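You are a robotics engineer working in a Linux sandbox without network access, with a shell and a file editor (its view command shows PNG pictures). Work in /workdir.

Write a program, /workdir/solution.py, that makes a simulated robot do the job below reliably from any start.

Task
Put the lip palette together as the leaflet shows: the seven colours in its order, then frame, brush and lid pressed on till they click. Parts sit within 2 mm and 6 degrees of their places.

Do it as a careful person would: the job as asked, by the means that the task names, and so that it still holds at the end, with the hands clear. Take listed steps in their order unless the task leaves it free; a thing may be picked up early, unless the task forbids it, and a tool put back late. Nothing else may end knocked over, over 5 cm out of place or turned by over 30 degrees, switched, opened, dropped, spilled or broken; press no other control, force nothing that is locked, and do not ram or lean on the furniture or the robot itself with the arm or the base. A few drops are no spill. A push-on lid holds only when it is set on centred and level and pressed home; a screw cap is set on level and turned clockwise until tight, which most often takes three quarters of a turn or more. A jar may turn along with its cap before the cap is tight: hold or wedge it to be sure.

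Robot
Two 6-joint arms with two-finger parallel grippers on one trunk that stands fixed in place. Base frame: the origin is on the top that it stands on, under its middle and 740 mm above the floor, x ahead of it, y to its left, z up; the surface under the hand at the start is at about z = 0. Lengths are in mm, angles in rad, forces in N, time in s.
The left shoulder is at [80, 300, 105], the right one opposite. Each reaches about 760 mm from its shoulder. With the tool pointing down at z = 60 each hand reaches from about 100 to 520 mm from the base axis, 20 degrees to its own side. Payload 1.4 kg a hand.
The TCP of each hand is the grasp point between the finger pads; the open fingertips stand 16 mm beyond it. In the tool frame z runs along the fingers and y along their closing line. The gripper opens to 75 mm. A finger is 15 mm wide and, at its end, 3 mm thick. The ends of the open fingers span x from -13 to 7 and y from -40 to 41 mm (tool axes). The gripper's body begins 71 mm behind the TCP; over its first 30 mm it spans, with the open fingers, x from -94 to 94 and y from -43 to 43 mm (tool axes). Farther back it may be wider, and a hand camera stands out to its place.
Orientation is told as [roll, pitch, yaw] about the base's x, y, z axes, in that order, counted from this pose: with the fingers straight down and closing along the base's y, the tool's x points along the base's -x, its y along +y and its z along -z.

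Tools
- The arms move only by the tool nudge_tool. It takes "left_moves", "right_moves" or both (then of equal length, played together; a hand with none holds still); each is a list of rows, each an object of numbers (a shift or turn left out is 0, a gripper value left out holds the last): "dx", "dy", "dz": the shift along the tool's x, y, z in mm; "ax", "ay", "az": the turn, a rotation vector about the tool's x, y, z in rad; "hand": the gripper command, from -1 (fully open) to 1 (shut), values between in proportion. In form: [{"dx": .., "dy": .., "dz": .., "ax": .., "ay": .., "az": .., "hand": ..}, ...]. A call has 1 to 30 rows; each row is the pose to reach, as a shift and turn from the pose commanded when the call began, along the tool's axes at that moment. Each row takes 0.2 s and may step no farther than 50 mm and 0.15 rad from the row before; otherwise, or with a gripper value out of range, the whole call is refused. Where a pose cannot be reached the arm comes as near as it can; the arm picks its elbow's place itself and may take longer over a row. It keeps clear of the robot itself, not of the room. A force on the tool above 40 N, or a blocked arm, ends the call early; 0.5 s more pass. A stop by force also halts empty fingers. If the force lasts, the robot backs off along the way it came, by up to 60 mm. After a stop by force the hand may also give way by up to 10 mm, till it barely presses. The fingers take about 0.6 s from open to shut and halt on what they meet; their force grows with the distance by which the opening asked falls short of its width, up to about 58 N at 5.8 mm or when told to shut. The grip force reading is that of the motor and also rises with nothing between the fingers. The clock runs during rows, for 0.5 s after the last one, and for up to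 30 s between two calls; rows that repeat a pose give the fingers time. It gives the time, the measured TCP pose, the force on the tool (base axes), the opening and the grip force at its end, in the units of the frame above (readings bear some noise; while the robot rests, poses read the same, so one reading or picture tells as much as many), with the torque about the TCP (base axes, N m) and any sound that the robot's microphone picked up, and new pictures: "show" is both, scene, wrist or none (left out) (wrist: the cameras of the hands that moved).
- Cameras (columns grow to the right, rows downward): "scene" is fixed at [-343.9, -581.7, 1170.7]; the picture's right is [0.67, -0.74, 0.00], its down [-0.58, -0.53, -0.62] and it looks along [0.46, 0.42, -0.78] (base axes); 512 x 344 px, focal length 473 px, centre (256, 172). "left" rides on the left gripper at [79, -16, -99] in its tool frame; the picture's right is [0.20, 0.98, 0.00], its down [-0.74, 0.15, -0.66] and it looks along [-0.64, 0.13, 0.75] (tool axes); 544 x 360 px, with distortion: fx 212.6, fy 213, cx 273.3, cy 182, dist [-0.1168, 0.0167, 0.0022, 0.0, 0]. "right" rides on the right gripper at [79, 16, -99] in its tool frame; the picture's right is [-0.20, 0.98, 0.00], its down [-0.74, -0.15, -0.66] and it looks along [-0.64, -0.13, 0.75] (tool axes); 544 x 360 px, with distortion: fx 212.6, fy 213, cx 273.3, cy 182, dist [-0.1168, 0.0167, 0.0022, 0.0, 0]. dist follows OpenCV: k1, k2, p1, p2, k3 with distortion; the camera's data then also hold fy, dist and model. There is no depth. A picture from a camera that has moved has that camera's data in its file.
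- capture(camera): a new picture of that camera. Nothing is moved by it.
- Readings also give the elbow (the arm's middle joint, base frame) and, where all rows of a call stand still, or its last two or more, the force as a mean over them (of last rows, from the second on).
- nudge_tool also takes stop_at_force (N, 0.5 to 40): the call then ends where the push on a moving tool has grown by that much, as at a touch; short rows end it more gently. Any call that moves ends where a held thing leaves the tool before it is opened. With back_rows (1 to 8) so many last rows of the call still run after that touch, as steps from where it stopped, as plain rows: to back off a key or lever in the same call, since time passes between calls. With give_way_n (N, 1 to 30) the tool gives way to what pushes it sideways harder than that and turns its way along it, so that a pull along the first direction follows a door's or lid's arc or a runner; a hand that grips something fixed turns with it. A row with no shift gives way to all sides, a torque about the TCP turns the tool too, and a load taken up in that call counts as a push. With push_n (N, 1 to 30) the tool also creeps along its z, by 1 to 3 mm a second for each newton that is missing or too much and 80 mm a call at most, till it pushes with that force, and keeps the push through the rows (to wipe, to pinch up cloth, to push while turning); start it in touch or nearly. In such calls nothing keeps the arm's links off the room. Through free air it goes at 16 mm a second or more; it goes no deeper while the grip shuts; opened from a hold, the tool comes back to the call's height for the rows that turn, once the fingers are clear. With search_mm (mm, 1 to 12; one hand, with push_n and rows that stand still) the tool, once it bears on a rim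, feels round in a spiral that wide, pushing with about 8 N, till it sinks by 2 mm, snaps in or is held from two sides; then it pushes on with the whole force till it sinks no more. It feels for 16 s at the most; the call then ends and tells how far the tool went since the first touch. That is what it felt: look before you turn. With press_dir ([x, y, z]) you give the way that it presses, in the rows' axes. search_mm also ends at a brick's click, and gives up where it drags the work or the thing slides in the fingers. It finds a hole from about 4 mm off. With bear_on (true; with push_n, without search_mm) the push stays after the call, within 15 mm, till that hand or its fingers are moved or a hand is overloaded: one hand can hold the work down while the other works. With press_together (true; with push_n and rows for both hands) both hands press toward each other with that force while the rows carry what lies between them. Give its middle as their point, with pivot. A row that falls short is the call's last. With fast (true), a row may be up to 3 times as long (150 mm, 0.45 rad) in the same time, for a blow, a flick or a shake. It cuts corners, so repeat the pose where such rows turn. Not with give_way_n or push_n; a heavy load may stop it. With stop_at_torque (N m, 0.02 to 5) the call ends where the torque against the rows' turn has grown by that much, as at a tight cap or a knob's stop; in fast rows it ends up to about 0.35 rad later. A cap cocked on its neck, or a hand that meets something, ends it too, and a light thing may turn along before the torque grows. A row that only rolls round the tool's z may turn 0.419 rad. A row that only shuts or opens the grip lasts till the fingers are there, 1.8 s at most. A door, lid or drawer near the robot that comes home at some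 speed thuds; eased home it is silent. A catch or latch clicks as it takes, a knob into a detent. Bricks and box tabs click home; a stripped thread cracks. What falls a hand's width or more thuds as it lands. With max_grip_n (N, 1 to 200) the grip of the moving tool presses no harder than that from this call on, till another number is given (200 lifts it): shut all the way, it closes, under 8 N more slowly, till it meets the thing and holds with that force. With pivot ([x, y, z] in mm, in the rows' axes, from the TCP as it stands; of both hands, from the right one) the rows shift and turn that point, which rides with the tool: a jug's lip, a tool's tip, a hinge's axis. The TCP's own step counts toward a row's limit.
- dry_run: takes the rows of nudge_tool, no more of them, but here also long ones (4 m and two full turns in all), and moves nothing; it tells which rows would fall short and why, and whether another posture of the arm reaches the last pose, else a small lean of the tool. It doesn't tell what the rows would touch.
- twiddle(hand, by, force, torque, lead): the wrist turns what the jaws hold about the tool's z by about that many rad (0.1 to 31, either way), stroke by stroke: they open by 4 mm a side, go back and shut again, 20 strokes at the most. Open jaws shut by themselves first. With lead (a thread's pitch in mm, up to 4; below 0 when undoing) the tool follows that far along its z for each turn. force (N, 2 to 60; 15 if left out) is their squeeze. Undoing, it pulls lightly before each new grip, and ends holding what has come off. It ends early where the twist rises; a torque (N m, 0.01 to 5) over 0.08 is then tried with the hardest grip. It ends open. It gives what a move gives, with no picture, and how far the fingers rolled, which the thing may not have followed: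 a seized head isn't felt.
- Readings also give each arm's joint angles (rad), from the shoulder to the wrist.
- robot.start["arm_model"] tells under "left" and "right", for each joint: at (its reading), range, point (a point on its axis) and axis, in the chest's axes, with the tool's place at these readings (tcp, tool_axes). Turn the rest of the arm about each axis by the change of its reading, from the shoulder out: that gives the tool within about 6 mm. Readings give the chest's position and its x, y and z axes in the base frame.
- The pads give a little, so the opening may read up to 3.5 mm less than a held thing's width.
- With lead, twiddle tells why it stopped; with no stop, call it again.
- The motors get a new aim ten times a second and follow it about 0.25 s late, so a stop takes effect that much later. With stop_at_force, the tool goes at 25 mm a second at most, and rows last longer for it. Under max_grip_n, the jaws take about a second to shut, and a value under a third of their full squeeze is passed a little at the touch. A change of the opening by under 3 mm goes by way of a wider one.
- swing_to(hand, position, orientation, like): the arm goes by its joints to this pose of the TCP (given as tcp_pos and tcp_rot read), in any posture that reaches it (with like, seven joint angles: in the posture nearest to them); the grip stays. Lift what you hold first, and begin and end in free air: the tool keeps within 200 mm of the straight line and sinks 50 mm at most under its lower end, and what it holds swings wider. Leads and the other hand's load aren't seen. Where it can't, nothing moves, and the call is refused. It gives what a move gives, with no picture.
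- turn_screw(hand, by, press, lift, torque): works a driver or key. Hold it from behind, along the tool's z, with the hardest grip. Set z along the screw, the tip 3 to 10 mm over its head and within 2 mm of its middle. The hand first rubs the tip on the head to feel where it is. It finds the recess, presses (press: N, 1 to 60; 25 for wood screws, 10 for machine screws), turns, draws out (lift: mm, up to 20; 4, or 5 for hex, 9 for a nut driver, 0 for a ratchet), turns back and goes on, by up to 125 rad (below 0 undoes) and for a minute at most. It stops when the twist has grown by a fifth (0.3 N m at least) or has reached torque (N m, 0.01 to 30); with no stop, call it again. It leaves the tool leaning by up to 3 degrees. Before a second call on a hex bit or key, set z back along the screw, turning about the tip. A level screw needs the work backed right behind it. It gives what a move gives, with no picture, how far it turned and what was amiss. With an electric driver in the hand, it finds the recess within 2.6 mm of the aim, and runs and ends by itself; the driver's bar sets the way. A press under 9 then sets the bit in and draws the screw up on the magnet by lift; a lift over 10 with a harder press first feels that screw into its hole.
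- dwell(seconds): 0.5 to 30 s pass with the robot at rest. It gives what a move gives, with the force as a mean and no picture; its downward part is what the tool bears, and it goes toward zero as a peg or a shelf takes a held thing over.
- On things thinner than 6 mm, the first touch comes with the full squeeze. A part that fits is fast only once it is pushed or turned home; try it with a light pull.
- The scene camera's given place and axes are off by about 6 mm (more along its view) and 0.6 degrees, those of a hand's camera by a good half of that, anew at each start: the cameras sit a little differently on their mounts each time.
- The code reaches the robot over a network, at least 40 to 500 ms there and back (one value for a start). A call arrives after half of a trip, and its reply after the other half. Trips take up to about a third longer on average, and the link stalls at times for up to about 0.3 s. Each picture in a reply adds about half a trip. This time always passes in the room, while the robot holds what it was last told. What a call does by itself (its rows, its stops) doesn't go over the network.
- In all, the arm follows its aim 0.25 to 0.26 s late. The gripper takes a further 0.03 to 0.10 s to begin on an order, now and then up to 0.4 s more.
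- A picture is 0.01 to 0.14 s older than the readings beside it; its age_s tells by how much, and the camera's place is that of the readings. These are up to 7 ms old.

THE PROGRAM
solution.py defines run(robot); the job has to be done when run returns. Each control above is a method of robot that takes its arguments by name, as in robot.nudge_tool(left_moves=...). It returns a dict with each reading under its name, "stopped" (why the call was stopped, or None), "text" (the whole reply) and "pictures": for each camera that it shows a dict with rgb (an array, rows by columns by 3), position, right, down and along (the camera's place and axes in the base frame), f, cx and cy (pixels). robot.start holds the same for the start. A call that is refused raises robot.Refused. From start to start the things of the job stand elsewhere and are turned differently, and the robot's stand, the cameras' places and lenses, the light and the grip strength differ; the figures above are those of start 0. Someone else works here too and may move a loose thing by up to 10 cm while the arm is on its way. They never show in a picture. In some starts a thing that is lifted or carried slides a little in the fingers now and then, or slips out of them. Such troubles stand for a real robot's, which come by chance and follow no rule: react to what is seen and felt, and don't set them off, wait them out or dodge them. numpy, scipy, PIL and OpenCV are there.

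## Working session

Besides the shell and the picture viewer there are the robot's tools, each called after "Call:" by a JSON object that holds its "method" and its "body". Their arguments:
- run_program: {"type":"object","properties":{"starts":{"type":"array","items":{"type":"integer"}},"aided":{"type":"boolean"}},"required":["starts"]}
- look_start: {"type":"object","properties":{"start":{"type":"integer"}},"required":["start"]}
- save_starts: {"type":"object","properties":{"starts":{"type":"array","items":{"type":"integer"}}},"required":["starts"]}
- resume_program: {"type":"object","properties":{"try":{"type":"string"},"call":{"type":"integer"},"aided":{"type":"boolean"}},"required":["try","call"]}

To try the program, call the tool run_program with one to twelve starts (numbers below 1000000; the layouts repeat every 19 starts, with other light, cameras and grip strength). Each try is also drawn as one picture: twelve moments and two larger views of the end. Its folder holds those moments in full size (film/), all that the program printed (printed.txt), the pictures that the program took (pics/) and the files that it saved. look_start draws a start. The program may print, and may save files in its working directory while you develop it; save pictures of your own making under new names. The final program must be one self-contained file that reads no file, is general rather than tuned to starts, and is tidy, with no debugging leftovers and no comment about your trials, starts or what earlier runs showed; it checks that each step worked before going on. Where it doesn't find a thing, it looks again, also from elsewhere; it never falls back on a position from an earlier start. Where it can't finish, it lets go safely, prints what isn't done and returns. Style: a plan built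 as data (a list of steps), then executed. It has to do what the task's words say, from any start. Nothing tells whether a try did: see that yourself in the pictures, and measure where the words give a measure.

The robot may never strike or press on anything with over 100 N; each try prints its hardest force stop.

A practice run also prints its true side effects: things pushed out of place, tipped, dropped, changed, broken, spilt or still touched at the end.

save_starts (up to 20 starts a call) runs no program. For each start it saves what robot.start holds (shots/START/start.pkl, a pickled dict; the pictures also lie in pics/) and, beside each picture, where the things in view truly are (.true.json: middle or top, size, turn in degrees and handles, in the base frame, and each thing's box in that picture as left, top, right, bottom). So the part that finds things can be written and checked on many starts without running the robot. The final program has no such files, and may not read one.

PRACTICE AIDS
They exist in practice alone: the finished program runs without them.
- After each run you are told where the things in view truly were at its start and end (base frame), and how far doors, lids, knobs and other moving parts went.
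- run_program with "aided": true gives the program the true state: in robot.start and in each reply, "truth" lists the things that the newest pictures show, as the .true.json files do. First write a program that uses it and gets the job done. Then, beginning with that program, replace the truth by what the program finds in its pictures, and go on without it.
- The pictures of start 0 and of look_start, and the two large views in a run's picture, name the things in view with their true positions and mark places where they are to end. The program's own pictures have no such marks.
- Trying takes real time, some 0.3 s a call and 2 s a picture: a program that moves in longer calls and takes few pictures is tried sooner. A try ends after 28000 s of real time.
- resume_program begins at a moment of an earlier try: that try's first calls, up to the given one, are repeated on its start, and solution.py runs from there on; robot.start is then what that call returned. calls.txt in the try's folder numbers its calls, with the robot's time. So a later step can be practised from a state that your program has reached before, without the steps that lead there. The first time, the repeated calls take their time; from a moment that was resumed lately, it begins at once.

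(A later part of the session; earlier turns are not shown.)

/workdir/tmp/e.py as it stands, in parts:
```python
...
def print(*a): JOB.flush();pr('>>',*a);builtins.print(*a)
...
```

Call:
{"method": "resume_program", "body": {"try": "029_start108", "call": 161, "aided": true}}

```text
start 108: the program ran to its end; ended at 663 s after 17 calls; force stops 0; side effects: pa lid is still touched; picture: runs/031_start108/film.png
truly, at the start (base frame, mm): palette case middle [224.0, -82.0, 5.0], turned -5.0 degrees; beige colour pan middle [428.0, 193.0, 12.0], turned 44.0 degrees; gold colour pan middle [253.0, 276.0, 7.0], turned -152.0 degrees; orange colour pan middle [189.0, 160.0, 7.0], turned 50.0 degrees; pink colour pan middle [286.0, 332.0, 7.0], turned -95.0 degrees; red colour pan middle [422.0, 133.0, 12.0], turned 78.0 degrees; purple colour pan middle [330.0, 217.0, 12.0], turned 95.0 degrees; brown colour pan middle [420.0, -226.0, 7.0], turned 5.0 degrees; palette frame middle [221.0, -196.0, 10.0], turned -163.0 degrees; lip brush middle [383.0, -406.0, 19.0], turned -84.0 degrees; clear palette lid middle [310.0, -413.0, 13.0], turned -84.0 degrees; cover tray middle [296.0, -415.0, 10.0], turned -84.0 degrees; refill tray middle [345.0, 135.0, 5.0], turned -90.0 degrees; palette leaflet middle [615.0, -129.0, 133.0], turned -90.0 degrees
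truly, at the end (base frame, mm): beige colour pan middle [142.0, -72.0, 15.0], turned -5.0 degrees; gold colour pan middle [169.0, -75.0, 15.0], turned 175.0 degrees; orange colour pan middle [196.0, -77.0, 15.0], turned -5.0 degrees; pink colour pan middle [223.0, -79.0, 15.0], turned 175.0 degrees; red colour pan middle [250.0, -82.0, 15.0], turned -5.0 degrees; purple colour pan middle [277.0, -84.0, 15.0], turned 175.0 degrees; brown colour pan middle [304.0, -86.0, 14.0], turned -5.0 degrees; palette frame middle [222.0, -85.0, 18.0], turned -5.0 degrees; lip brush middle [221.0, -103.0, 27.0], turned -5.0 degrees; clear palette lid middle [223.0, -85.0, 26.0], turned -5.0 degrees; refill tray middle [345.0, 135.0, 5.0], turned -90.0 degrees; cover tray middle [296.0, -415.0, 10.0], turned -84.0 degrees; palette leaflet middle [615.0, -129.0, 133.0], turned -90.0 degrees
```

```bash
cd /workdir && cat runs/031_start108/out.txt
```

```text
start [201.8, -75.8, 32.1] [-0.4, -1.4, 12.5] 58.0 snap, pop {'frame': (5.0, 1), 'brush': (19.0, 11), 'lid': (15.0, 1)}
relax [200.2, -78.6, 34.3] [-0.8, -0.2, -3.3] 58.0 None {'frame': (5.0, 1), 'brush': (20.0, 12), 'lid': (15.0, 1)}
pull [199.4, -79.2, 37.3] [-0.7, -1.5, -5.9] 58.0 None {'frame': (7.0, 1), 'brush': (22.0, 12), 'lid': (17.0, 1)}
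pull [199.3, -78.7, 41.7] [0.2, -0.8, -6.1] 58.0 None {'frame': (11.0, 2), 'brush': (26.0, 12), 'lid': (21.0, 2)}
pull [199.4, -78.8, 47.8] [0.9, -0.9, -6.0] 58.0 None {'frame': (16.0, 2), 'brush': (32.0, 13), 'lid': (27.0, 2)}
pull [199.6, -78.6, 55.6] [-0.2, 0.4, -6.9] 58.0 None {'frame': (24.0, 2), 'brush': (40.0, 13), 'lid': (34.0, 2)}
down [199.9, -77.8, 35.8] [0.3, 0.0, -4.5] 58.0 None {'frame': (6.0, 1), 'brush': (21.0, 12), 'lid': (16.0, 1)}
press [200.0, -77.8, 34.1] [0.9, 0.5, -1.4] 58.0 None {'frame': (5.0, 1), 'brush': (20.0, 12), 'lid': (15.0, 1)}
press [200.2, -77.9, 33.3] [0.9, -0.2, 3.9] 58.0 None {'frame': (5.0, 1), 'brush': (20.0, 12), 'lid': (15.0, 1)}
press [199.9, -77.8, 32.9] [0.8, -1.9, 7.1] 58.0 None {'frame': (5.0, 1), 'brush': (19.0, 12), 'lid': (15.0, 1)}
press [200.1, -77.7, 32.3] [-0.6, -1.3, 12.2] 58.0 None {'frame': (5.0, 1), 'brush': (19.0, 12), 'lid': (15.0, 1)}
press [200.1, -77.9, 31.8] [-1.1, -2.2, 14.9] 58.0 None {'frame': (5.0, 0), 'brush': (19.0, 11), 'lid': (15.0, 0)}
relax [199.1, -79.4, 34.8] [-1.4, -2.3, -5.3] 58.0 None {'frame': (6.0, 1), 'brush': (21.0, 12), 'lid': (16.0, 1)}
pull [199.9, -79.0, 37.6] [-0.9, -1.6, -5.5] 58.0 None {'frame': (9.0, 1), 'brush': (23.0, 12), 'lid': (19.0, 1)}
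pull [200.1, -77.9, 42.2] [-0.5, -0.3, -5.4] 58.0 None {'frame': (13.0, 1), 'brush': (28.0, 12), 'lid': (23.0, 1)}
pull [200.4, -78.4, 48.1] [-0.5, -0.1, -6.1] 58.0 None {'frame': (18.0, 1), 'brush': (33.0, 12), 'lid': (28.0, 1)}
pull [199.7, -79.1, 56.5] [0.5, -0.8, -6.4] 58.0 None {'frame': (27.0, 1), 'brush': (42.0, 12), 'lid': (37.0, 1)}
down [200.0, -78.2, 36.1] [-0.3, -0.6, -4.9] 58.0 None {'frame': (7.0, 1), 'brush': (22.0, 12), 'lid': (17.0, 1)}
```

```bash
cd /workdir && cat > solution.py <<'E'
def run(robot):
    f=open('out.txt','w')
    def show(tag,r):
        t={x['name'].split()[-1]:(x['foot_top_z'][0],x['tilt']) for x in r.get('truth',[]) if x['name'].split()[-1] in('case','frame','brush','lid')}
        print(tag,r['right_tcp_pos'],r['right_wrist_force'],r['right_width'],r.get('heard'),t,file=f,flush=True)
    show('start',robot.start)
    def go(tag,dz,hand=1,n=6,**k):
        show(tag,robot.nudge_tool(right_moves=[dict(dz=dz*min(1,(i+1)/(n-2)),hand=hand) for i in range(n)],show='wrist',**k))
    go('grip',0,n=8,max_grip_n=40)
    go('pull',-6);go('pull',-6);go('pull',-8);go('pull',-8)
    go('down',28,n=12)
    for k in range(5): go('press',6)
    go('relax',-28)
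    go('pull',-6);go('pull',-6);go('pull',-8);go('pull',-8);go('down',26,n=12)
E
```

```text
(no output)
```

Call:
{"method": "resume_program", "body": {"try": "029_start105", "call": 169, "aided": true}}

```text
start 105: the program ran to its end; ended at 656 s after 17 calls; force stops 0; side effects: none; picture: runs/032_start105/film.png
truly, at the start (base frame, mm): palette case middle [186.0, 22.0, 5.0], turned -90.0 degrees; beige colour pan middle [392.0, 346.0, 12.0], turned 39.0 degrees; gold colour pan middle [398.0, 29.0, 7.0], turned 13.0 degrees; orange colour pan middle [268.0, 448.0, 7.0], turned 36.0 degrees; pink colour pan middle [277.0, -26.0, 7.0], turned 127.0 degrees; red colour pan middle [256.0, 108.0, 7.0], turned -139.0 degrees; purple colour pan middle [307.0, 39.0, 7.0], turned 171.0 degrees; brown colour pan middle [341.0, 243.0, 12.0], turned 87.0 degrees; palette frame middle [221.0, -255.0, 15.0], turned -97.0 degrees; lip brush middle [383.0, -275.0, 19.0], turned -97.0 degrees; clear palette lid middle [310.0, -266.0, 13.0], turned -97.0 degrees; refill tray middle [295.0, 285.0, 5.0], turned -90.0 degrees; cover tray middle [296.0, -264.0, 10.0], turned -97.0 degrees; palette leaflet middle [565.0, 63.0, 133.0], turned -92.0 degrees
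truly, at the end (base frame, mm): palette case middle [275.0, -64.0, 14.0], turned -54.0 degrees; beige colour pan middle [159.0, -118.0, 7.0], turned -55.0 degrees; gold colour pan middle [177.0, -147.0, 12.0], turned 75.0 degrees; orange colour pan middle [341.0, 448.0, 7.0], turned 38.0 degrees; pink colour pan middle [295.0, -23.0, 7.0], turned 122.0 degrees; red colour pan middle [157.0, -8.0, 7.0], turned 89.0 degrees; purple colour pan middle [157.0, -33.0, 7.0], turned 89.0 degrees; brown colour pan middle [156.0, -61.0, 7.0], turned -91.0 degrees; palette frame middle [147.0, 20.0, 13.0], turned -91.0 degrees; lip brush middle [139.0, 21.0, 19.0], turned -91.0 degrees; clear palette lid middle [310.0, -267.0, 13.0], turned -96.0 degrees; cover tray middle [296.0, -264.0, 10.0], turned -97.0 degrees; refill tray middle [295.0, 285.0, 5.0], turned -90.0 degrees; palette leaflet middle [565.0, 63.0, 133.0], turned -92.0 degrees
```

```bash
cd /workdir && cat runs/032_start105/out.txt
```

```text
start [185.8, -2.2, 40.2] [-0.4, 0.4, 0.4] 71.2 None {'case': (-1.0, 10), 'frame': (0.0, 5), 'brush': (14.0, 15), 'lid': (5.0, 0)}
grip [185.8, -1.9, 39.0] [0.2, -0.1, 0.6] 0.2 None {'case': (-1.0, 10), 'frame': (0.0, 5), 'brush': (14.0, 15), 'lid': (5.0, 0)}
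pull [185.4, -2.5, 39.4] [-0.2, 0.3, 0.0] 0.2 None {'case': (-1.0, 10), 'frame': (0.0, 5), 'brush': (14.0, 15), 'lid': (5.0, 0)}
pull [185.5, -2.3, 43.2] [-0.1, -0.1, -0.1] 0.2 None {'case': (-1.0, 10), 'frame': (0.0, 5), 'brush': (14.0, 15), 'lid': (5.0, 0)}
pull [185.5, -2.9, 51.3] [-0.5, 0.0, -0.5] 0.2 None {'case': (-1.0, 10), 'frame': (0.0, 5), 'brush': (14.0, 15), 'lid': (5.0, 0)}
pull [185.6, -2.6, 59.2] [-0.4, -0.2, -1.0] 0.2 None {'case': (-1.0, 10), 'frame': (0.0, 5), 'brush': (14.0, 15), 'lid': (5.0, 0)}
down [185.7, -1.8, 36.2] [-0.5, -0.6, 0.3] 0.2 None {'case': (-1.0, 10), 'frame': (0.0, 5), 'brush': (14.0, 15), 'lid': (5.0, 0)}
press [185.8, -1.3, 31.3] [0.6, -0.7, 0.9] 0.2 None {'case': (-1.0, 10), 'frame': (0.0, 5), 'brush': (14.0, 15), 'lid': (5.0, 0)}
press [185.7, -2.3, 25.1] [-0.6, 0.2, 0.3] 0.2 None {'case': (-1.0, 10), 'frame': (0.0, 5), 'brush': (14.0, 15), 'lid': (5.0, 0)}
press [186.2, -1.5, 19.4] [-0.7, 0.2, 0.7] 0.2 None {'case': (-1.0, 10), 'frame': (0.0, 5), 'brush': (14.0, 15), 'lid': (5.0, 0)}
press [186.3, -1.4, 18.5] [-0.4, 0.6, 4.1] 0.5 None {'case': (-1.0, 10), 'frame': (0.0, 5), 'brush': (14.0, 15), 'lid': (5.0, 0)}
press [186.3, -1.4, 18.3] [0.9, 1.9, 8.7] 0.5 None {'case': (-1.0, 10), 'frame': (0.0, 5), 'brush': (14.0, 15), 'lid': (5.0, 0)}
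relax [185.3, -2.4, 29.2] [0.6, -0.9, -1.0] 0.5 None {'case': (-1.0, 10), 'frame': (0.0, 5), 'brush': (14.0, 15), 'lid': (5.0, 0)}
pull [185.7, -3.1, 34.4] [0.1, 0.5, -0.9] 0.5 None {'case': (-1.0, 10), 'frame': (0.0, 5), 'brush': (14.0, 15), 'lid': (5.0, 0)}
pull [186.0, -2.4, 41.7] [-0.1, 0.5, -0.6] 0.5 None {'case': (-1.0, 10), 'frame': (0.0, 5), 'brush': (14.0, 15), 'lid': (5.0, 0)}
pull [185.8, -3.3, 49.3] [-0.1, 0.5, -0.4] 0.5 None {'case': (-1.0, 10), 'frame': (0.0, 5), 'brush': (14.0, 15), 'lid': (5.0, 0)}
pull [185.9, -2.5, 57.8] [0.0, -0.5, -0.3] 0.5 None {'case': (-1.0, 10), 'frame': (0.0, 5), 'brush': (14.0, 15), 'lid': (5.0, 0)}
down [185.9, -1.7, 36.5] [-0.2, -1.1, 0.7] 0.5 None {'case': (-1.0, 10), 'frame': (0.0, 5), 'brush': (14.0, 15), 'lid': (5.0, 0)}
```

```bash
cd /workdir && cat > solution.py <<'E'
import numpy as np
def run(robot):
    f=open('out.txt','w')
    def show(tag,r):
        T={x['name'].split()[-1]:x for x in r.get('truth',[])}
        t={n:(x['centre'],x['tilt']) for n,x in T.items() if n in('case','frame','brush','lid')}
        d=np.linalg.norm(np.subtract(T['brush']['centre'],T['lid']['centre'])) if 'brush' in T and 'lid' in T else -1
        print(tag,r['right_tcp_pos'],r['right_wrist_force'],r['right_width'],r.get('heard'),r.get('stopped'),'d%.1f'%d,t,file=f,flush=True)
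    show('start',robot.start)
    def go(tag,hand=1,n=6,fast=False,**v):
        show(tag,robot.nudge_tool(right_moves=[dict({k:x*min(1,(i+1)/(n-2)) for k,x in v.items()},hand=hand) for i in range(n)],show='wrist',fast=fast))
    go('relax',dz=-24)
    go('lift',dz=-100,n=14)
    go('pitch',ay=0.5,n=10)
    go('lift',dz=-20,n=6)
    go('pitch',ay=0.4,n=10)
    def shake(**v): show('shake',robot.nudge_tool(right_moves=[dict({k:x*(i%2) for k,x in v.items()},hand=1) for i in range(13)],show='wrist',fast=True))
    shake(dx=40);shake(dz=-40);shake(dy=40)
    go('pitch',ay=-0.4,n=10);go('pitch',ay=-0.5,n=10)
    go('roll',ax=0.9,n=14);shake(dy=40);shake(dz=-40);shake(dx=40)
    go('roll',ax=-0.9,n=14);go('roll',ax=-0.9,n=14);shake(dy=40);shake(dz=-40);go('roll',ax=0.9,n=14)
E
```

```text
(no output)
```

Call:
{"method": "resume_program", "body": {"try": "029_start108", "call": 161, "aided": true}}

```text
start 108: the program ran to its end; ended at 674 s after 19 calls; force stops 0; side effects: pa lid is still touched; picture: runs/033_start108/film.png
truly, at the start (base frame, mm): palette case middle [224.0, -82.0, 5.0], turned -5.0 degrees; beige colour pan middle [428.0, 193.0, 12.0], turned 44.0 degrees; gold colour pan middle [253.0, 276.0, 7.0], turned -152.0 degrees; orange colour pan middle [189.0, 160.0, 7.0], turned 50.0 degrees; pink colour pan middle [286.0, 332.0, 7.0], turned -95.0 degrees; red colour pan middle [422.0, 133.0, 12.0], turned 78.0 degrees; purple colour pan middle [330.0, 217.0, 12.0], turned 95.0 degrees; brown colour pan middle [420.0, -226.0, 7.0], turned 5.0 degrees; palette frame middle [221.0, -196.0, 10.0], turned -163.0 degrees; lip brush middle [383.0, -406.0, 19.0], turned -84.0 degrees; clear palette lid middle [310.0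, -413.0, 13.0], turned -84.0 degrees; cover tray middle [296.0, -415.0, 10.0], turned -84.0 degrees; refill tray middle [345.0, 135.0, 5.0], turned -90.0 degrees; palette leaflet middle [615.0, -129.0, 133.0], turned -90.0 degrees
truly, at the end (base frame, mm): palette case middle [227.0, -34.0, 81.0], turned -1.0 degrees; beige colour pan middle [150.0, -31.0, 54.0], turned -1.0 degrees; gold colour pan middle [174.0, -32.0, 66.0], turned 179.0 degrees; orange colour pan middle [199.0, -32.0, 77.0], turned -1.0 degrees; pink colour pan middle [223.0, -33.0, 89.0], turned 179.0 degrees; red colour pan middle [247.0, -33.0, 101.0], turned -1.0 degrees; purple colour pan middle [272.0, -33.0, 113.0], turned 179.0 degrees; brown colour pan middle [296.0, -34.0, 124.0], turned -1.0 degrees; palette frame middle [223.0, -39.0, 89.0], turned -1.0 degrees; lip brush middle [236.0, -59.0, 94.0], turned -2.0 degrees; clear palette lid middle [220.0, -43.0, 96.0], turned -1.0 degrees; refill tray middle [345.0, 135.0, 5.0], turned -90.0 degrees; cover tray middle [296.0, -415.0, 10.0], turned -84.0 degrees; palette leaflet middle [615.0, -129.0, 133.0], turned -90.0 degrees
```

```bash
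cd /workdir && cat runs/033_start108/out.txt | sed -e "s/\.0\b//g; s/'//g"
```

```text
start [201.8, -75.8, 32.1] [-0.4, -1.4, 12.5] 58 snap, pop None d18 {frame: ([224, -82, 15], 1), brush: ([223, -100, 24], 11), lid: ([224, -82, 24], 1)}
relax [200, -78.7, 34.1] [-0.8, -0.3, -3.3] 58 None None d18.1 {frame: ([223, -85, 16], 1), brush: ([221, -103, 25], 12), lid: ([223, -85, 24], 1)}
lift [200.8, -77.5, 128.9] [0.2, -0.8, -6.2] 58 None None d18.1 {frame: ([223, -84, 110], 2), brush: ([221, -102, 120], 13), lid: ([223, -84, 119], 2)}
pitch [206.8, -76.5, 126] [-0.9, -1.1, -6] 58 None None d18.1 {frame: ([223, -81, 103], 18), brush: ([224, -99, 111], 22), lid: ([226, -81, 111], 18)}
lift [207.1, -76.2, 126.8] [-1.6, -0.8, -5.2] 58 None None d18 {frame: ([223, -80, 104], 18), brush: ([225, -98, 112], 22), lid: ([226, -80, 112], 18)}
pitch [207.4, -75.9, 125.4] [-0.9, -0.1, -5.1] 58 None None d18 {frame: ([223, -80, 102], 19), brush: ([225, -98, 110], 23), lid: ([226, -80, 110], 19)}
shake [204.7, -77.8, 124.6] [-3.2, -2.2, -6] 58 None None d30.1 {frame: ([220, -82, 101], 20), brush: ([245, -101, 101], 22), lid: ([223, -82, 109], 20)}
shake [205.4, -76.8, 126] [-2.2, -1, -7.2] 58 None None d30.1 {frame: ([221, -81, 102], 19), brush: ([246, -100, 102], 22), lid: ([224, -81, 110], 19)}
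shake [209.2, -47.5, 124.1] [1.3, 1.3, -4.3] 58 None None d29.8 {frame: ([226, -52, 100], 19), brush: ([250, -72, 101], 21), lid: ([229, -52, 108], 19)}
pitch [202.9, -48.4, 125.9] [1.8, 1.5, -4.2] 58 None None d30.5 {frame: ([225, -56, 108], 1), brush: ([248, -76, 117], 12), lid: ([225, -56, 116], 1)}
pitch [194.7, -51.1, 124.2] [1.1, -0.4, -5.3] 58 None None d22.2 {frame: ([222, -60, 116], 27), brush: ([230, -77, 130], 30), lid: ([219, -59, 123], 27)}
roll [196.9, -43.1, 124.9] [0.3, -2.4, -5.3] 58 None None d22.6 {frame: ([225, -55, 118], 32), brush: ([229, -70, 136], 39), lid: ([221, -52, 125], 32)}
shake [204, -14.9, 116.1] [-0.7, -2.3, -5.6] 58 None None d22.1 {frame: ([232, -27, 109], 32), brush: ([237, -42, 127], 39), lid: ([229, -24, 117], 32)}
shake [203.2, -14.9, 117.2] [0.1, -3.6, -6.4] 58 None None d22.1 {frame: ([232, -27, 110], 32), brush: ([236, -42, 128], 39), lid: ([228, -24, 118], 32)}
shake [201.4, -13.9, 116] [-1.3, -3.8, -7.7] 58 None None d22.1 {frame: ([228, -25, 109], 32), brush: ([233, -40, 127], 38), lid: ([225, -22, 117], 32)}
roll [196.4, -38.5, 100.5] [-0.1, 0.1, -5.2] 58 None None d22.6 {frame: ([221, -37, 91], 37), brush: ([234, -57, 96], 31), lid: ([218, -41, 97], 37)}
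roll [205, -24.4, 103.6] [-0.4, 0.1, -4.1] 58 None None d23.7 {frame: ([228, -11, 104], 82), brush: ([247, -23, 94], 74), lid: ([227, -19, 106], 82)}
shake [204.1, -23.9, 101.1] [-1.2, 0.7, -2.7] 58 None None d23.7 {frame: ([227, -10, 102], 82), brush: ([246, -22, 91], 73), lid: ([226, -18, 103], 82)}
shake [201.9, -24.1, 102.2] [-2.1, -2.7, -4.7] 58 None None d22.2 {frame: ([225, -11, 103], 82), brush: ([244, -23, 93], 73), lid: ([225, -20, 104], 82)}
roll [197.3, -40.1, 99.2] [-1.2, -1.4, -5.5] 58 None None d23.4 {frame: ([223, -39, 89], 37), brush: ([236, -60, 94], 32), lid: ([220, -43, 96], 37)}
```

```bash
cd /workdir && ls && wc -l src/*.py
```

```text
ba.py
build.sh
core.py
crop.py
dbg.py
dev0.py
e1.py
e2.py
e3.py
e4.py
e5.py
e6.py
e7.py
e8.py
e9.py
ed.py
gfit.py
lab.py
mk.sh
mont.py
pics
rp.py
rs.py
runs
shots
sm.py
so.sh
solution.py
sp.py
src
start0
survey_prog.py
t1.py
t2.py
t3.py
t4.py
t5.py
t6.py
t7.py
t8.py
t9.py
tmp
tq.py
trk0.py
u1.py
u10.py
u11.py
u12.py
u2.py
u3.py
u4.py
u5.py
u6.py
u7.py
u8.py
u9.py
v1.py
v2.py
v3.py
v4.py
v5.py
v6.py
v7.py
v8.py
vis0.py
w1.py
w10.py
w11.py
w12.py
w13.py
w14.py
w15.py
w16.py
w17.py
w2.py
w3.py
w4.py
w5.py
w6.py
w7.py
w8.py
w9.py
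x0.py
x1.py
x2.py
  112 src/00_head.py
  220 src/10_shapes.py
  207 src/20_view.py
  101 src/25_search.py
   96 src/30_arm.py
  144 src/40_world.py
  159 src/50_plan.py
  228 src/55_eyes.py
  168 src/60_rig.py
  398 src/70_job.py
 1833 total
```

```bash
cd /workdir && cat src/70_job.py
```

```text
# ---------------------------------------------------------------- the job

# Places of the left tool (x, y, z, yaw, pitch) from which its camera takes in its half of the table.
TOUR = [(330, 280, 140, 0, 0), (330, 90, 130, -0.2, -0.25), (260, -10, 130, -1.4, 0), (260, 150, 140, -1.57, 0),
        (260, 330, 140, -1.4, 0), (260, 470, 140, 1.4, 0), PARK]
SECOND_TOUR = [(250, 180, 135, -0.5, 0), (190, 100, 130, -1.9, 0), (340, 130, 125, -1.2, 0), (240, 300, 135, 0, 0),
               (330, 400, 130, 0.5, 0), (200, 380, 130, 1.7, 0), (200, 230, 130, -1.8, 0), (300, 540, 125, 1.1, 0),
               (150, 560, 130, 1.7, 0)]
COVER_SEATS = {"frame": flat(0, 0, 5)[None], "brush": either_way(0, -17.5, 24), "lid": either_way(0, 0, 15)}
# Where to try a part, in the case's axes, till it goes in.
TRIES = [(0, 0), (0, -2), (0, 2), (2.5, 0), (-2.5, 0)]
PRESSES = {"frame": 16, "brush": 9, "lid": 20}
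ASIDES = np.array(list(product((0, -40, 40), (-67, 67))))
ATTEMPTS = 9
EMPTY_WIDTH = 3.0


def pan_seats(well):
    return either_way(well_x(well), WELL_Y, 5)


class Job(Rig):
    """The steps of the job. Each may be called again after a Trouble, and goes on from what it finds."""

    def __init__(self, robot):
        super().__init__(robot)
        self.things, self.case = self.world.things, self.world.things["case"]
        self.views, self.order, self.last_seen = [], None, {}
        self.filled, self.clicked = set(), set()

    def note(self, arm, reply):
        """Also listens for the click of a part that is held over its seat."""
        super().note(arm, reply)
        thing = self.held(arm)
        if thing and thing.name in COVER_SEATS and self.case.pose is not None:
            seat = self.world.where(self.case) @ COVER_SEATS[thing.name][0]
            off = np.linalg.norm((self.world.where(thing) - seat)[:2, 3])
            if off < 8 and re.search("heard.*(snap|click)", reply["text"]):
                self.clicked.add(thing.name)

    # ------------------------------------------------------------ looking

    def tour(self, places):
        return [(arm, mirrored(arm, *place)) for arm in self.arms for place in places
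                if arm.side > 0 or place[1] < 450]

    def vantages(self, point):
        """Tool poses from which a hand camera has that point of the table in full view."""
        arms = sorted(self.arms, key=lambda arm: np.linalg.norm(point[:2] - arm.points[0, :2]))
        for arm, swing in product(arms, (0, 1.1, -1.1)):
            away = point[:2] - arm.points[0, :2]
            yaw = np.arctan2(away[1], away[0]) + swing
            away = away - 25 * np.array([np.cos(yaw), np.sin(yaw)])
            if np.linalg.norm(away) < 560:
                spot = arm.points[0, :2] + unit(away) * np.clip(np.linalg.norm(away), 170, 350)
                yield arm, tool_pose(*spot, 120, yaw)

    def landmarks(self, view, *but):
        """Follows the things that lie about, which keeps the arm's errors known."""
        self.eyes.follow(view, [thing for thing in self.world.known()
                                if thing not in but and thing.parent is None])

    def glance(self, arm, target):
        """A picture from that tool pose, or None if the arm cannot get there."""
        try:
            view = self.travel(arm, target, True)
        except Unreachable:
            return None
        self.landmarks(view)
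        return view

    def forget(self, thing):
        self.last_seen[thing] = self.world.where(thing)[:3, 3]
        thing.pose = thing.parent = None
        thing.failed_grips.clear()

    def seek(self, thing):
        """Looks for a thing whose place is not known: round its last place, then all over."""
        near = self.last_seen.get(thing)
        rounds = [(self.vantages(near), near)] if near is not None else []
        for places, centre in rounds + [(self.tour(SECOND_TOUR) + self.tour(TOUR), None)]:
            views = []
            for place in places:
                if thing.pose is not None:
                    return
                if view := self.glance(*place):
                    self.eyes.discover([view], [thing], centre, plainly=True)
                    views.append(view)
            self.eyes.discover(views, [thing], centre)
        require(thing.pose is not None, f"the {thing.name} is nowhere to be seen")

    def sight(self, view, thing, *but):
        """Makes sure of a lying thing's place in a picture. Gives how far it has been moved."""
        before = self.world.where(thing)
        self.landmarks(view, thing, *but)
        if not self.eyes.confirm(view, thing):
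            self.forget(thing)
            raise Trouble(f"the {thing.name} is not where it was")
        ends = [apply(frame, foot_points(thing.shape)[[0, -1]]) for frame in (before, self.world.where(thing))]
        return np.linalg.norm(ends[0] - ends[1], axis=1).max()

    # ------------------------------------------------------------ handling

    def holds(self, thing, spare=3):
        """Whether the fingers round a thing are as far apart as it is wide."""
        width = 2 * thing.shape.half[np.abs(thing.pose[1, :2]).argmax()]
        return -spare / 1.5 < thing.parent.width + 1 - width < spare

    def check_hold(self, view, thing):
        require(view.width > EMPTY_WIDTH, f"the {thing.name} has left the fingers")
        self.eyes.follow_held(view, thing)

    def pick(self, thing, arm, grip):
        def above(height):
            return backed(self.world.where(thing) @ grip.tool, height)

        arm.opening = 75
        thing.failed_grips.append((arm, grip.tool))
        moved = self.sight(self.travel(arm, above(45), True), thing) > 20
        if not moved:
            arm.opening = grip.opening
            view = self.move(arm, above(min(thing.shape.height - TIP_HEIGHTS[thing.name][0] + 7, 18)), True)
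            moved = self.sight(view, thing) > 12
        if moved:
            thing.failed_grips.clear()
            raise Trouble(f"the {thing.name} has been moved")
        self.move(arm, above(0), stride=4)
        require(self.tool(arm)[2, 3] < above(3.5)[2, 3], f"the fingers did not get down round the {thing.name}")
        self.grip(arm, 0, max_grip_n=25 if thing.name in COLOURS else 40)
        self.world.gripped(thing, arm)
        if not self.holds(thing, 9):
            self.world.hand_over(thing, None, (3, 3, 0, 0, 0, 0.1))
            raise Trouble(f"the fingers did not take the {thing.name}")
        thing.failed_grips.clear()
        view = self.move(arm, carried(self.tool(arm)), True)
        self.check_hold(view, thing)
        self.landmarks(view)

    def let_go(self, arm):
        """Opens the fingers, lifts them clear, and gives the picture from there."""
        self.grip(arm, min(arm.width + 13, 75))
        return self.move(arm, raised(self.tool(arm), 28), True)

    def set_down(self, thing, spot):
        arm = thing.parent
        view = self.travel(arm, raised(spot @ inverse(thing.pose), 24), True)
        self.landmarks(view)
        self.check_hold(view, thing)
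        self.move(arm, raised(spot @ inverse(thing.pose), -5), stride=3)
        self.world.hand_over(thing, None, (1.5, 1.5, 3, 0.1, 0.1, 0.04))
        self.world.rest(thing, spot[2, 3], 0.5)
        self.sight(self.let_go(arm), thing)

    def choose_take(self, thing, goals):
        start = self.world.where(thing)
        for spare, take in product((8, 0), takes(self.world, thing, goals)):
            places = [start] if take.goal is None else [start, take.goal]
            if all(self.allows(take.arm, place @ take.grip.tool, spare) for place in places):
                return take
        self.forget(thing)
        raise Trouble(f"no hand can take the {thing.name}")

    def choose_goal(self, thing, goals, ignore=(), extra_costs=0):
        """The index of the best goal to which the arm can bring the thing that it holds, or None."""
        arm, tools = thing.parent, goals @ inverse(thing.pose)
        opening = min(arm.width + FINGER_ROOMS[0], 75)
        costs = tool_costs(self.world, arm, tools, opening, (thing, *ignore), 0.01) + extra_costs
        for index in np.argsort(costs)[:min((costs < np.inf).sum(), 40)]:
            if self.way(arm, raised(tools[index], 24)) and self.allows(arm, tools[index], 0):
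                return index
        return None

    def fetch(self, thing, seats):
        """Gets the thing into a hand that can bring it to one of its seats, and gives that seat."""
        for _ in range(4):
            self.seek(self.case)
            fit_to_seat = True
            if thing.parent is None:
                self.seek(thing)
                take = self.choose_take(thing, self.world.where(self.case) @ seats)
                fit_to_seat = take.goal is not None and self.eyes.lies_level(thing)
                self.pick(thing, take.arm, take.grip)
            fit_to_seat &= self.holds(thing) and can_seat(thing, inverse(thing.pose))
            if fit_to_seat and self.world.doubt(thing) < 1.5:
                index = self.choose_goal(thing, self.world.where(self.case) @ seats, [self.case])
                if index is not None:
                    return seats[index]
            self.put_aside(thing, seats)
        raise Trouble(f"the {thing.name} cannot be brought to the case")

    def put_aside(self, thing, seats=None):
        """Sets a held thing down on a free spot nearby; given its seats, on one that is handy for them."""
        spots = free_spots(self.world, thing)
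        costs = np.linalg.norm(spots[:, :2, 3] - self.world.where(thing)[:2, 3], axis=1) / 300
        if seats is not None:
            costs += onward_costs(self.world, thing, spots, self.world.where(self.case) @ seats)
        index = self.choose_goal(thing, spots, (), costs)
        require(index is not None, f"there is no place to put the {thing.name} down")
        self.set_down(thing, spots[index])

    def over(self, thing, seat, height, x=0.0, y=0.0):
        """The tool pose that holds the thing so far over its seat, shifted along the case's axes."""
        return self.world.where(self.case) @ flat(x, y, height) @ seat @ inverse(thing.pose)

    def over_seat(self, thing, seat):
        """How high the thing is over its seat."""
        return self.world.where(thing)[2, 3] - (self.world.where(self.case) @ seat)[2, 3]

    def aim(self, view, thing):
        """Takes in a picture of the case from the hand that holds the thing."""
        self.check_hold(view, thing)
        require(self.holds(thing), f"the {thing.name} sits badly in the fingers")
        require(self.sight(view, self.case) < 15, "the case has been moved")

    # ------------------------------------------------------------ steps

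    def survey(self):
        """Finds all the things."""
        if not self.views:
            self.views = [self.eyes.take(arm, self.robot.start["pictures"][arm.name]) for arm in self.arms]
        self.views += filter(None, starmap(self.glance, self.tour(TOUR)))
        names = ("case", "frame", "leaflet", "brush", "lid", *COLOURS)
        self.eyes.discover(self.views, [self.things[name] for name in TRAYS + names])
        self.eyes.sort_pans(self.views)
        for arm in self.arms:
            self.world.moved(arm, arm.joints)
        for name in names:
            self.seek(self.things[name])

    def read_leaflet(self):
        """Reads the order of the colours."""
        leaflet = self.things["leaflet"]
        drawing = apply(self.world.where(leaflet), (150, 30, 0))
        places = [(arm, tool_pose(*(drawing[:2] - (back, aside)), 115, np.arctan2(aside, back + 80), -0.25))
                  for (back, aside), arm in product(((190, 0), (220, 90), (220, -90), (250, 0)),
                                                    self.arms[::1 if drawing[1] > 0 else -1])]
        for view in chain(self.views, (self.glance(*place) for place in places)):
            if view is not None:
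                self.order = read_order(view, self.world.expect(view, self.world.place(leaflet))[0] @ PAGE)
            if self.order:
                return
        self.forget(leaflet)
        self.seek(leaflet)
        raise Trouble("the leaflet is not legible")

    def lay(self, well):
        """Lays into a well the pan that the leaflet shows there."""
        pan, views = self.things[self.order[well]], []
        if well not in self.filled:
            arm = self.lower_into_well(pan, pan_seats(well))
            self.forget(pan)
            self.fill(self.filled | {well})
            views.append(self.let_go(arm))
        self.check_wells({well}, views)

    def lower_into_well(self, pan, seats):
        """Lowers a pan till its height tells that it is in, and gives the arm that holds it."""
        seat = self.fetch(pan, seats)
        arm = pan.parent
        self.aim(self.travel(arm, self.over(pan, seat, 24), True), pan)
        for x, y in TRIES[:1] + TRIES:
            self.aim(self.move(arm, self.over(pan, seat, 9, x, y), True), pan)
            self.move(arm, self.over(pan, seat, -2.5, x, y), stride=3)
            if not -1.3 < self.over_seat(pan, seat) < 0.8:
                self.move(arm, self.over(pan, seat, -7, x, y), stride=3)
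            if -3 < self.over_seat(pan, seat) < 2 and self.holds(pan):
                return arm
        self.put_aside(pan, seats)
        raise Trouble(f"the {pan.name} pan does not go into its well")

    def fill(self, wells):
        """From now on the pans in these wells count as part of the case."""
        self.filled, self.case.shape = wells, case_shape(wells)

    def check_wells(self, wells, views=()):
        """Makes sure that each of these wells shows its colour; one that does not counts as empty."""
        self.seek(self.case)
        middle = apply(self.world.where(self.case), (well_x(np.mean(list(wells))), WELL_Y, 0))
        for view in chain(views, islice(filter(None, starmap(self.glance, self.vantages(middle))), 3)):
            if self.case not in view.seen:
                self.sight(view, self.case)
            case = self.world.expect(view, self.world.place(self.case))[0]
            wells = {well for well in wells if not shows_pan(view, case @ pan_seats(well)[0], self.order[well])}
            if not wells:
                return
        self.fill(self.filled - wells)
        raise Trouble(f"the {self.order[min(wells)]} pan does not sit in its well")

    def check_pans(self):
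        """Looks the row of pans over before it is covered."""
        for well in sorted(set(range(7)) - self.filled):
            self.lay(well)
        self.check_wells(self.filled)

    def press_on(self, name):
        """Sets the frame, the brush or the lid on the case; from its click on it counts as part of it."""
        thing = self.things[name]
        if name not in self.clicked:
            self.press_home(thing)
        arm, self.case.shape = thing.parent, FRAMED_CASE
        self.world.loosen(self.case, (1.5, 1.5, 0, 0, 0, 0.01))
        if arm is not None:
            self.forget(thing)
            self.move(arm, self.tool(arm))
            self.let_go(arm)

    def press_home(self, thing):
        """Takes aim from either side of the case in turn, and tries round that aim till the part clicks."""
        seats = COVER_SEATS[thing.name]
        seat, aside = self.fetch(thing, seats), (0, 0)
        for _ in range(2):
            heights = (26, 10)
            if thing.name != "brush":
                aside, heights = self.choose_aside(thing, seat, aside), (26, 20)
            self.aim(self.travel(thing.parent, self.over(thing, seat, heights[0], *aside), True), thing)
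            self.aim(self.move(thing.parent, self.over(thing, seat, heights[1], *aside), True), thing)
            if any(self.press(thing, seat, heights[1], x, y) for x, y in TRIES):
                return
        self.put_aside(thing, seats)
        raise Trouble(f"the {thing.name} does not click home")

    def press(self, thing, seat, height, x, y):
        """Comes down on the seat and presses harder and harder. Tells whether the part has clicked."""
        arm = thing.parent
        self.check_hold(self.move(arm, self.over(thing, seat, height, x, y), True), thing)
        unloaded = arm.force[2]
        for depth in (2, 7, 13, 19, 25, 32, 40, 48, 56):
            self.move(arm, self.over(thing, seat, -depth, x, y), stride=3)
            if thing.name in self.clicked:
                return True
            if depth > 10 and arm.force[2] - unloaded > PRESSES[thing.name]:
                break
        self.move(arm, self.over(thing, seat, height, x, y))
        return False

    def choose_aside(self, thing, seat, last):
        """Where beside its seat to hold a part that would hide the case; rather not on the last side."""
        goals = np.array([self.world.where(self.case) @ flat(x, y, 20) @ seat for x, y in ASIDES])
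        crowded = clearances(self.world, goals, foot_points(thing.shape), (thing, self.case)) < 4
        costs = 10 * crowded + np.abs(ASIDES[:, 0]) / 10 + 8 * (ASIDES[:, 1] == last[1])
        index = self.choose_goal(thing, goals, [self.case], costs)
        require(index is not None, f"there is no room beside the case for the {thing.name}")
        return ASIDES[index]

    def withdraw(self):
        """Takes the hands clear."""
        for arm in self.arms:
            arm.opening = 75
            if not arm.parked:
                self.park(arm)

    def recover(self):
        """After a Trouble: notes what has left the fingers, and lifts the hands."""
        for arm in (arm for arm in self.arms if not arm.parked):
            with suppress(Trouble):
                if self.held(arm) is not None:
                    self.grip(arm, 0)
            thing = self.held(arm)
            if thing is not None and (arm.width <= EMPTY_WIDTH or thing.name in self.clicked):
                self.forget(thing)
            with suppress(Trouble):
                if self.held(arm) is None and arm.width < 70:
                    self.grip(arm, max(arm.opening, min(arm.width + 14, 75)))
                if self.tool(arm)[2, 3] < 60:
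                    self.play(arm, self.line(arm, backed(raised(self.tool(arm), 10), 25), 8))

    def give_up(self):
        for arm in self.arms:
            with suppress(Trouble):
                if self.held(arm) is not None:
                    self.put_aside(self.held(arm))
        with suppress(Trouble):
            self.withdraw()


PLAN = [("survey",), ("read_leaflet",), *(("lay", well) for well in range(7)), ("check_pans",),
        *(("press_on", name) for name in ("frame", "brush", "lid")), ("withdraw",)]


def carry_out(job, action, *arguments):
    for _ in range(ATTEMPTS):
        try:
            getattr(job, action)(*arguments)
            return True
        except Trouble as trouble:
            print(f"{action}: {trouble}")
            job.recover()
    return False


def run(robot):
    job = Job(robot)
    for index, step in enumerate(PLAN):
        if not carry_out(job, *step):
            job.give_up()
            print("Not done:", ", ".join(" ".join(map(str, step)) for step in PLAN[index:]))
            return
    print("The palette is put together.")
```

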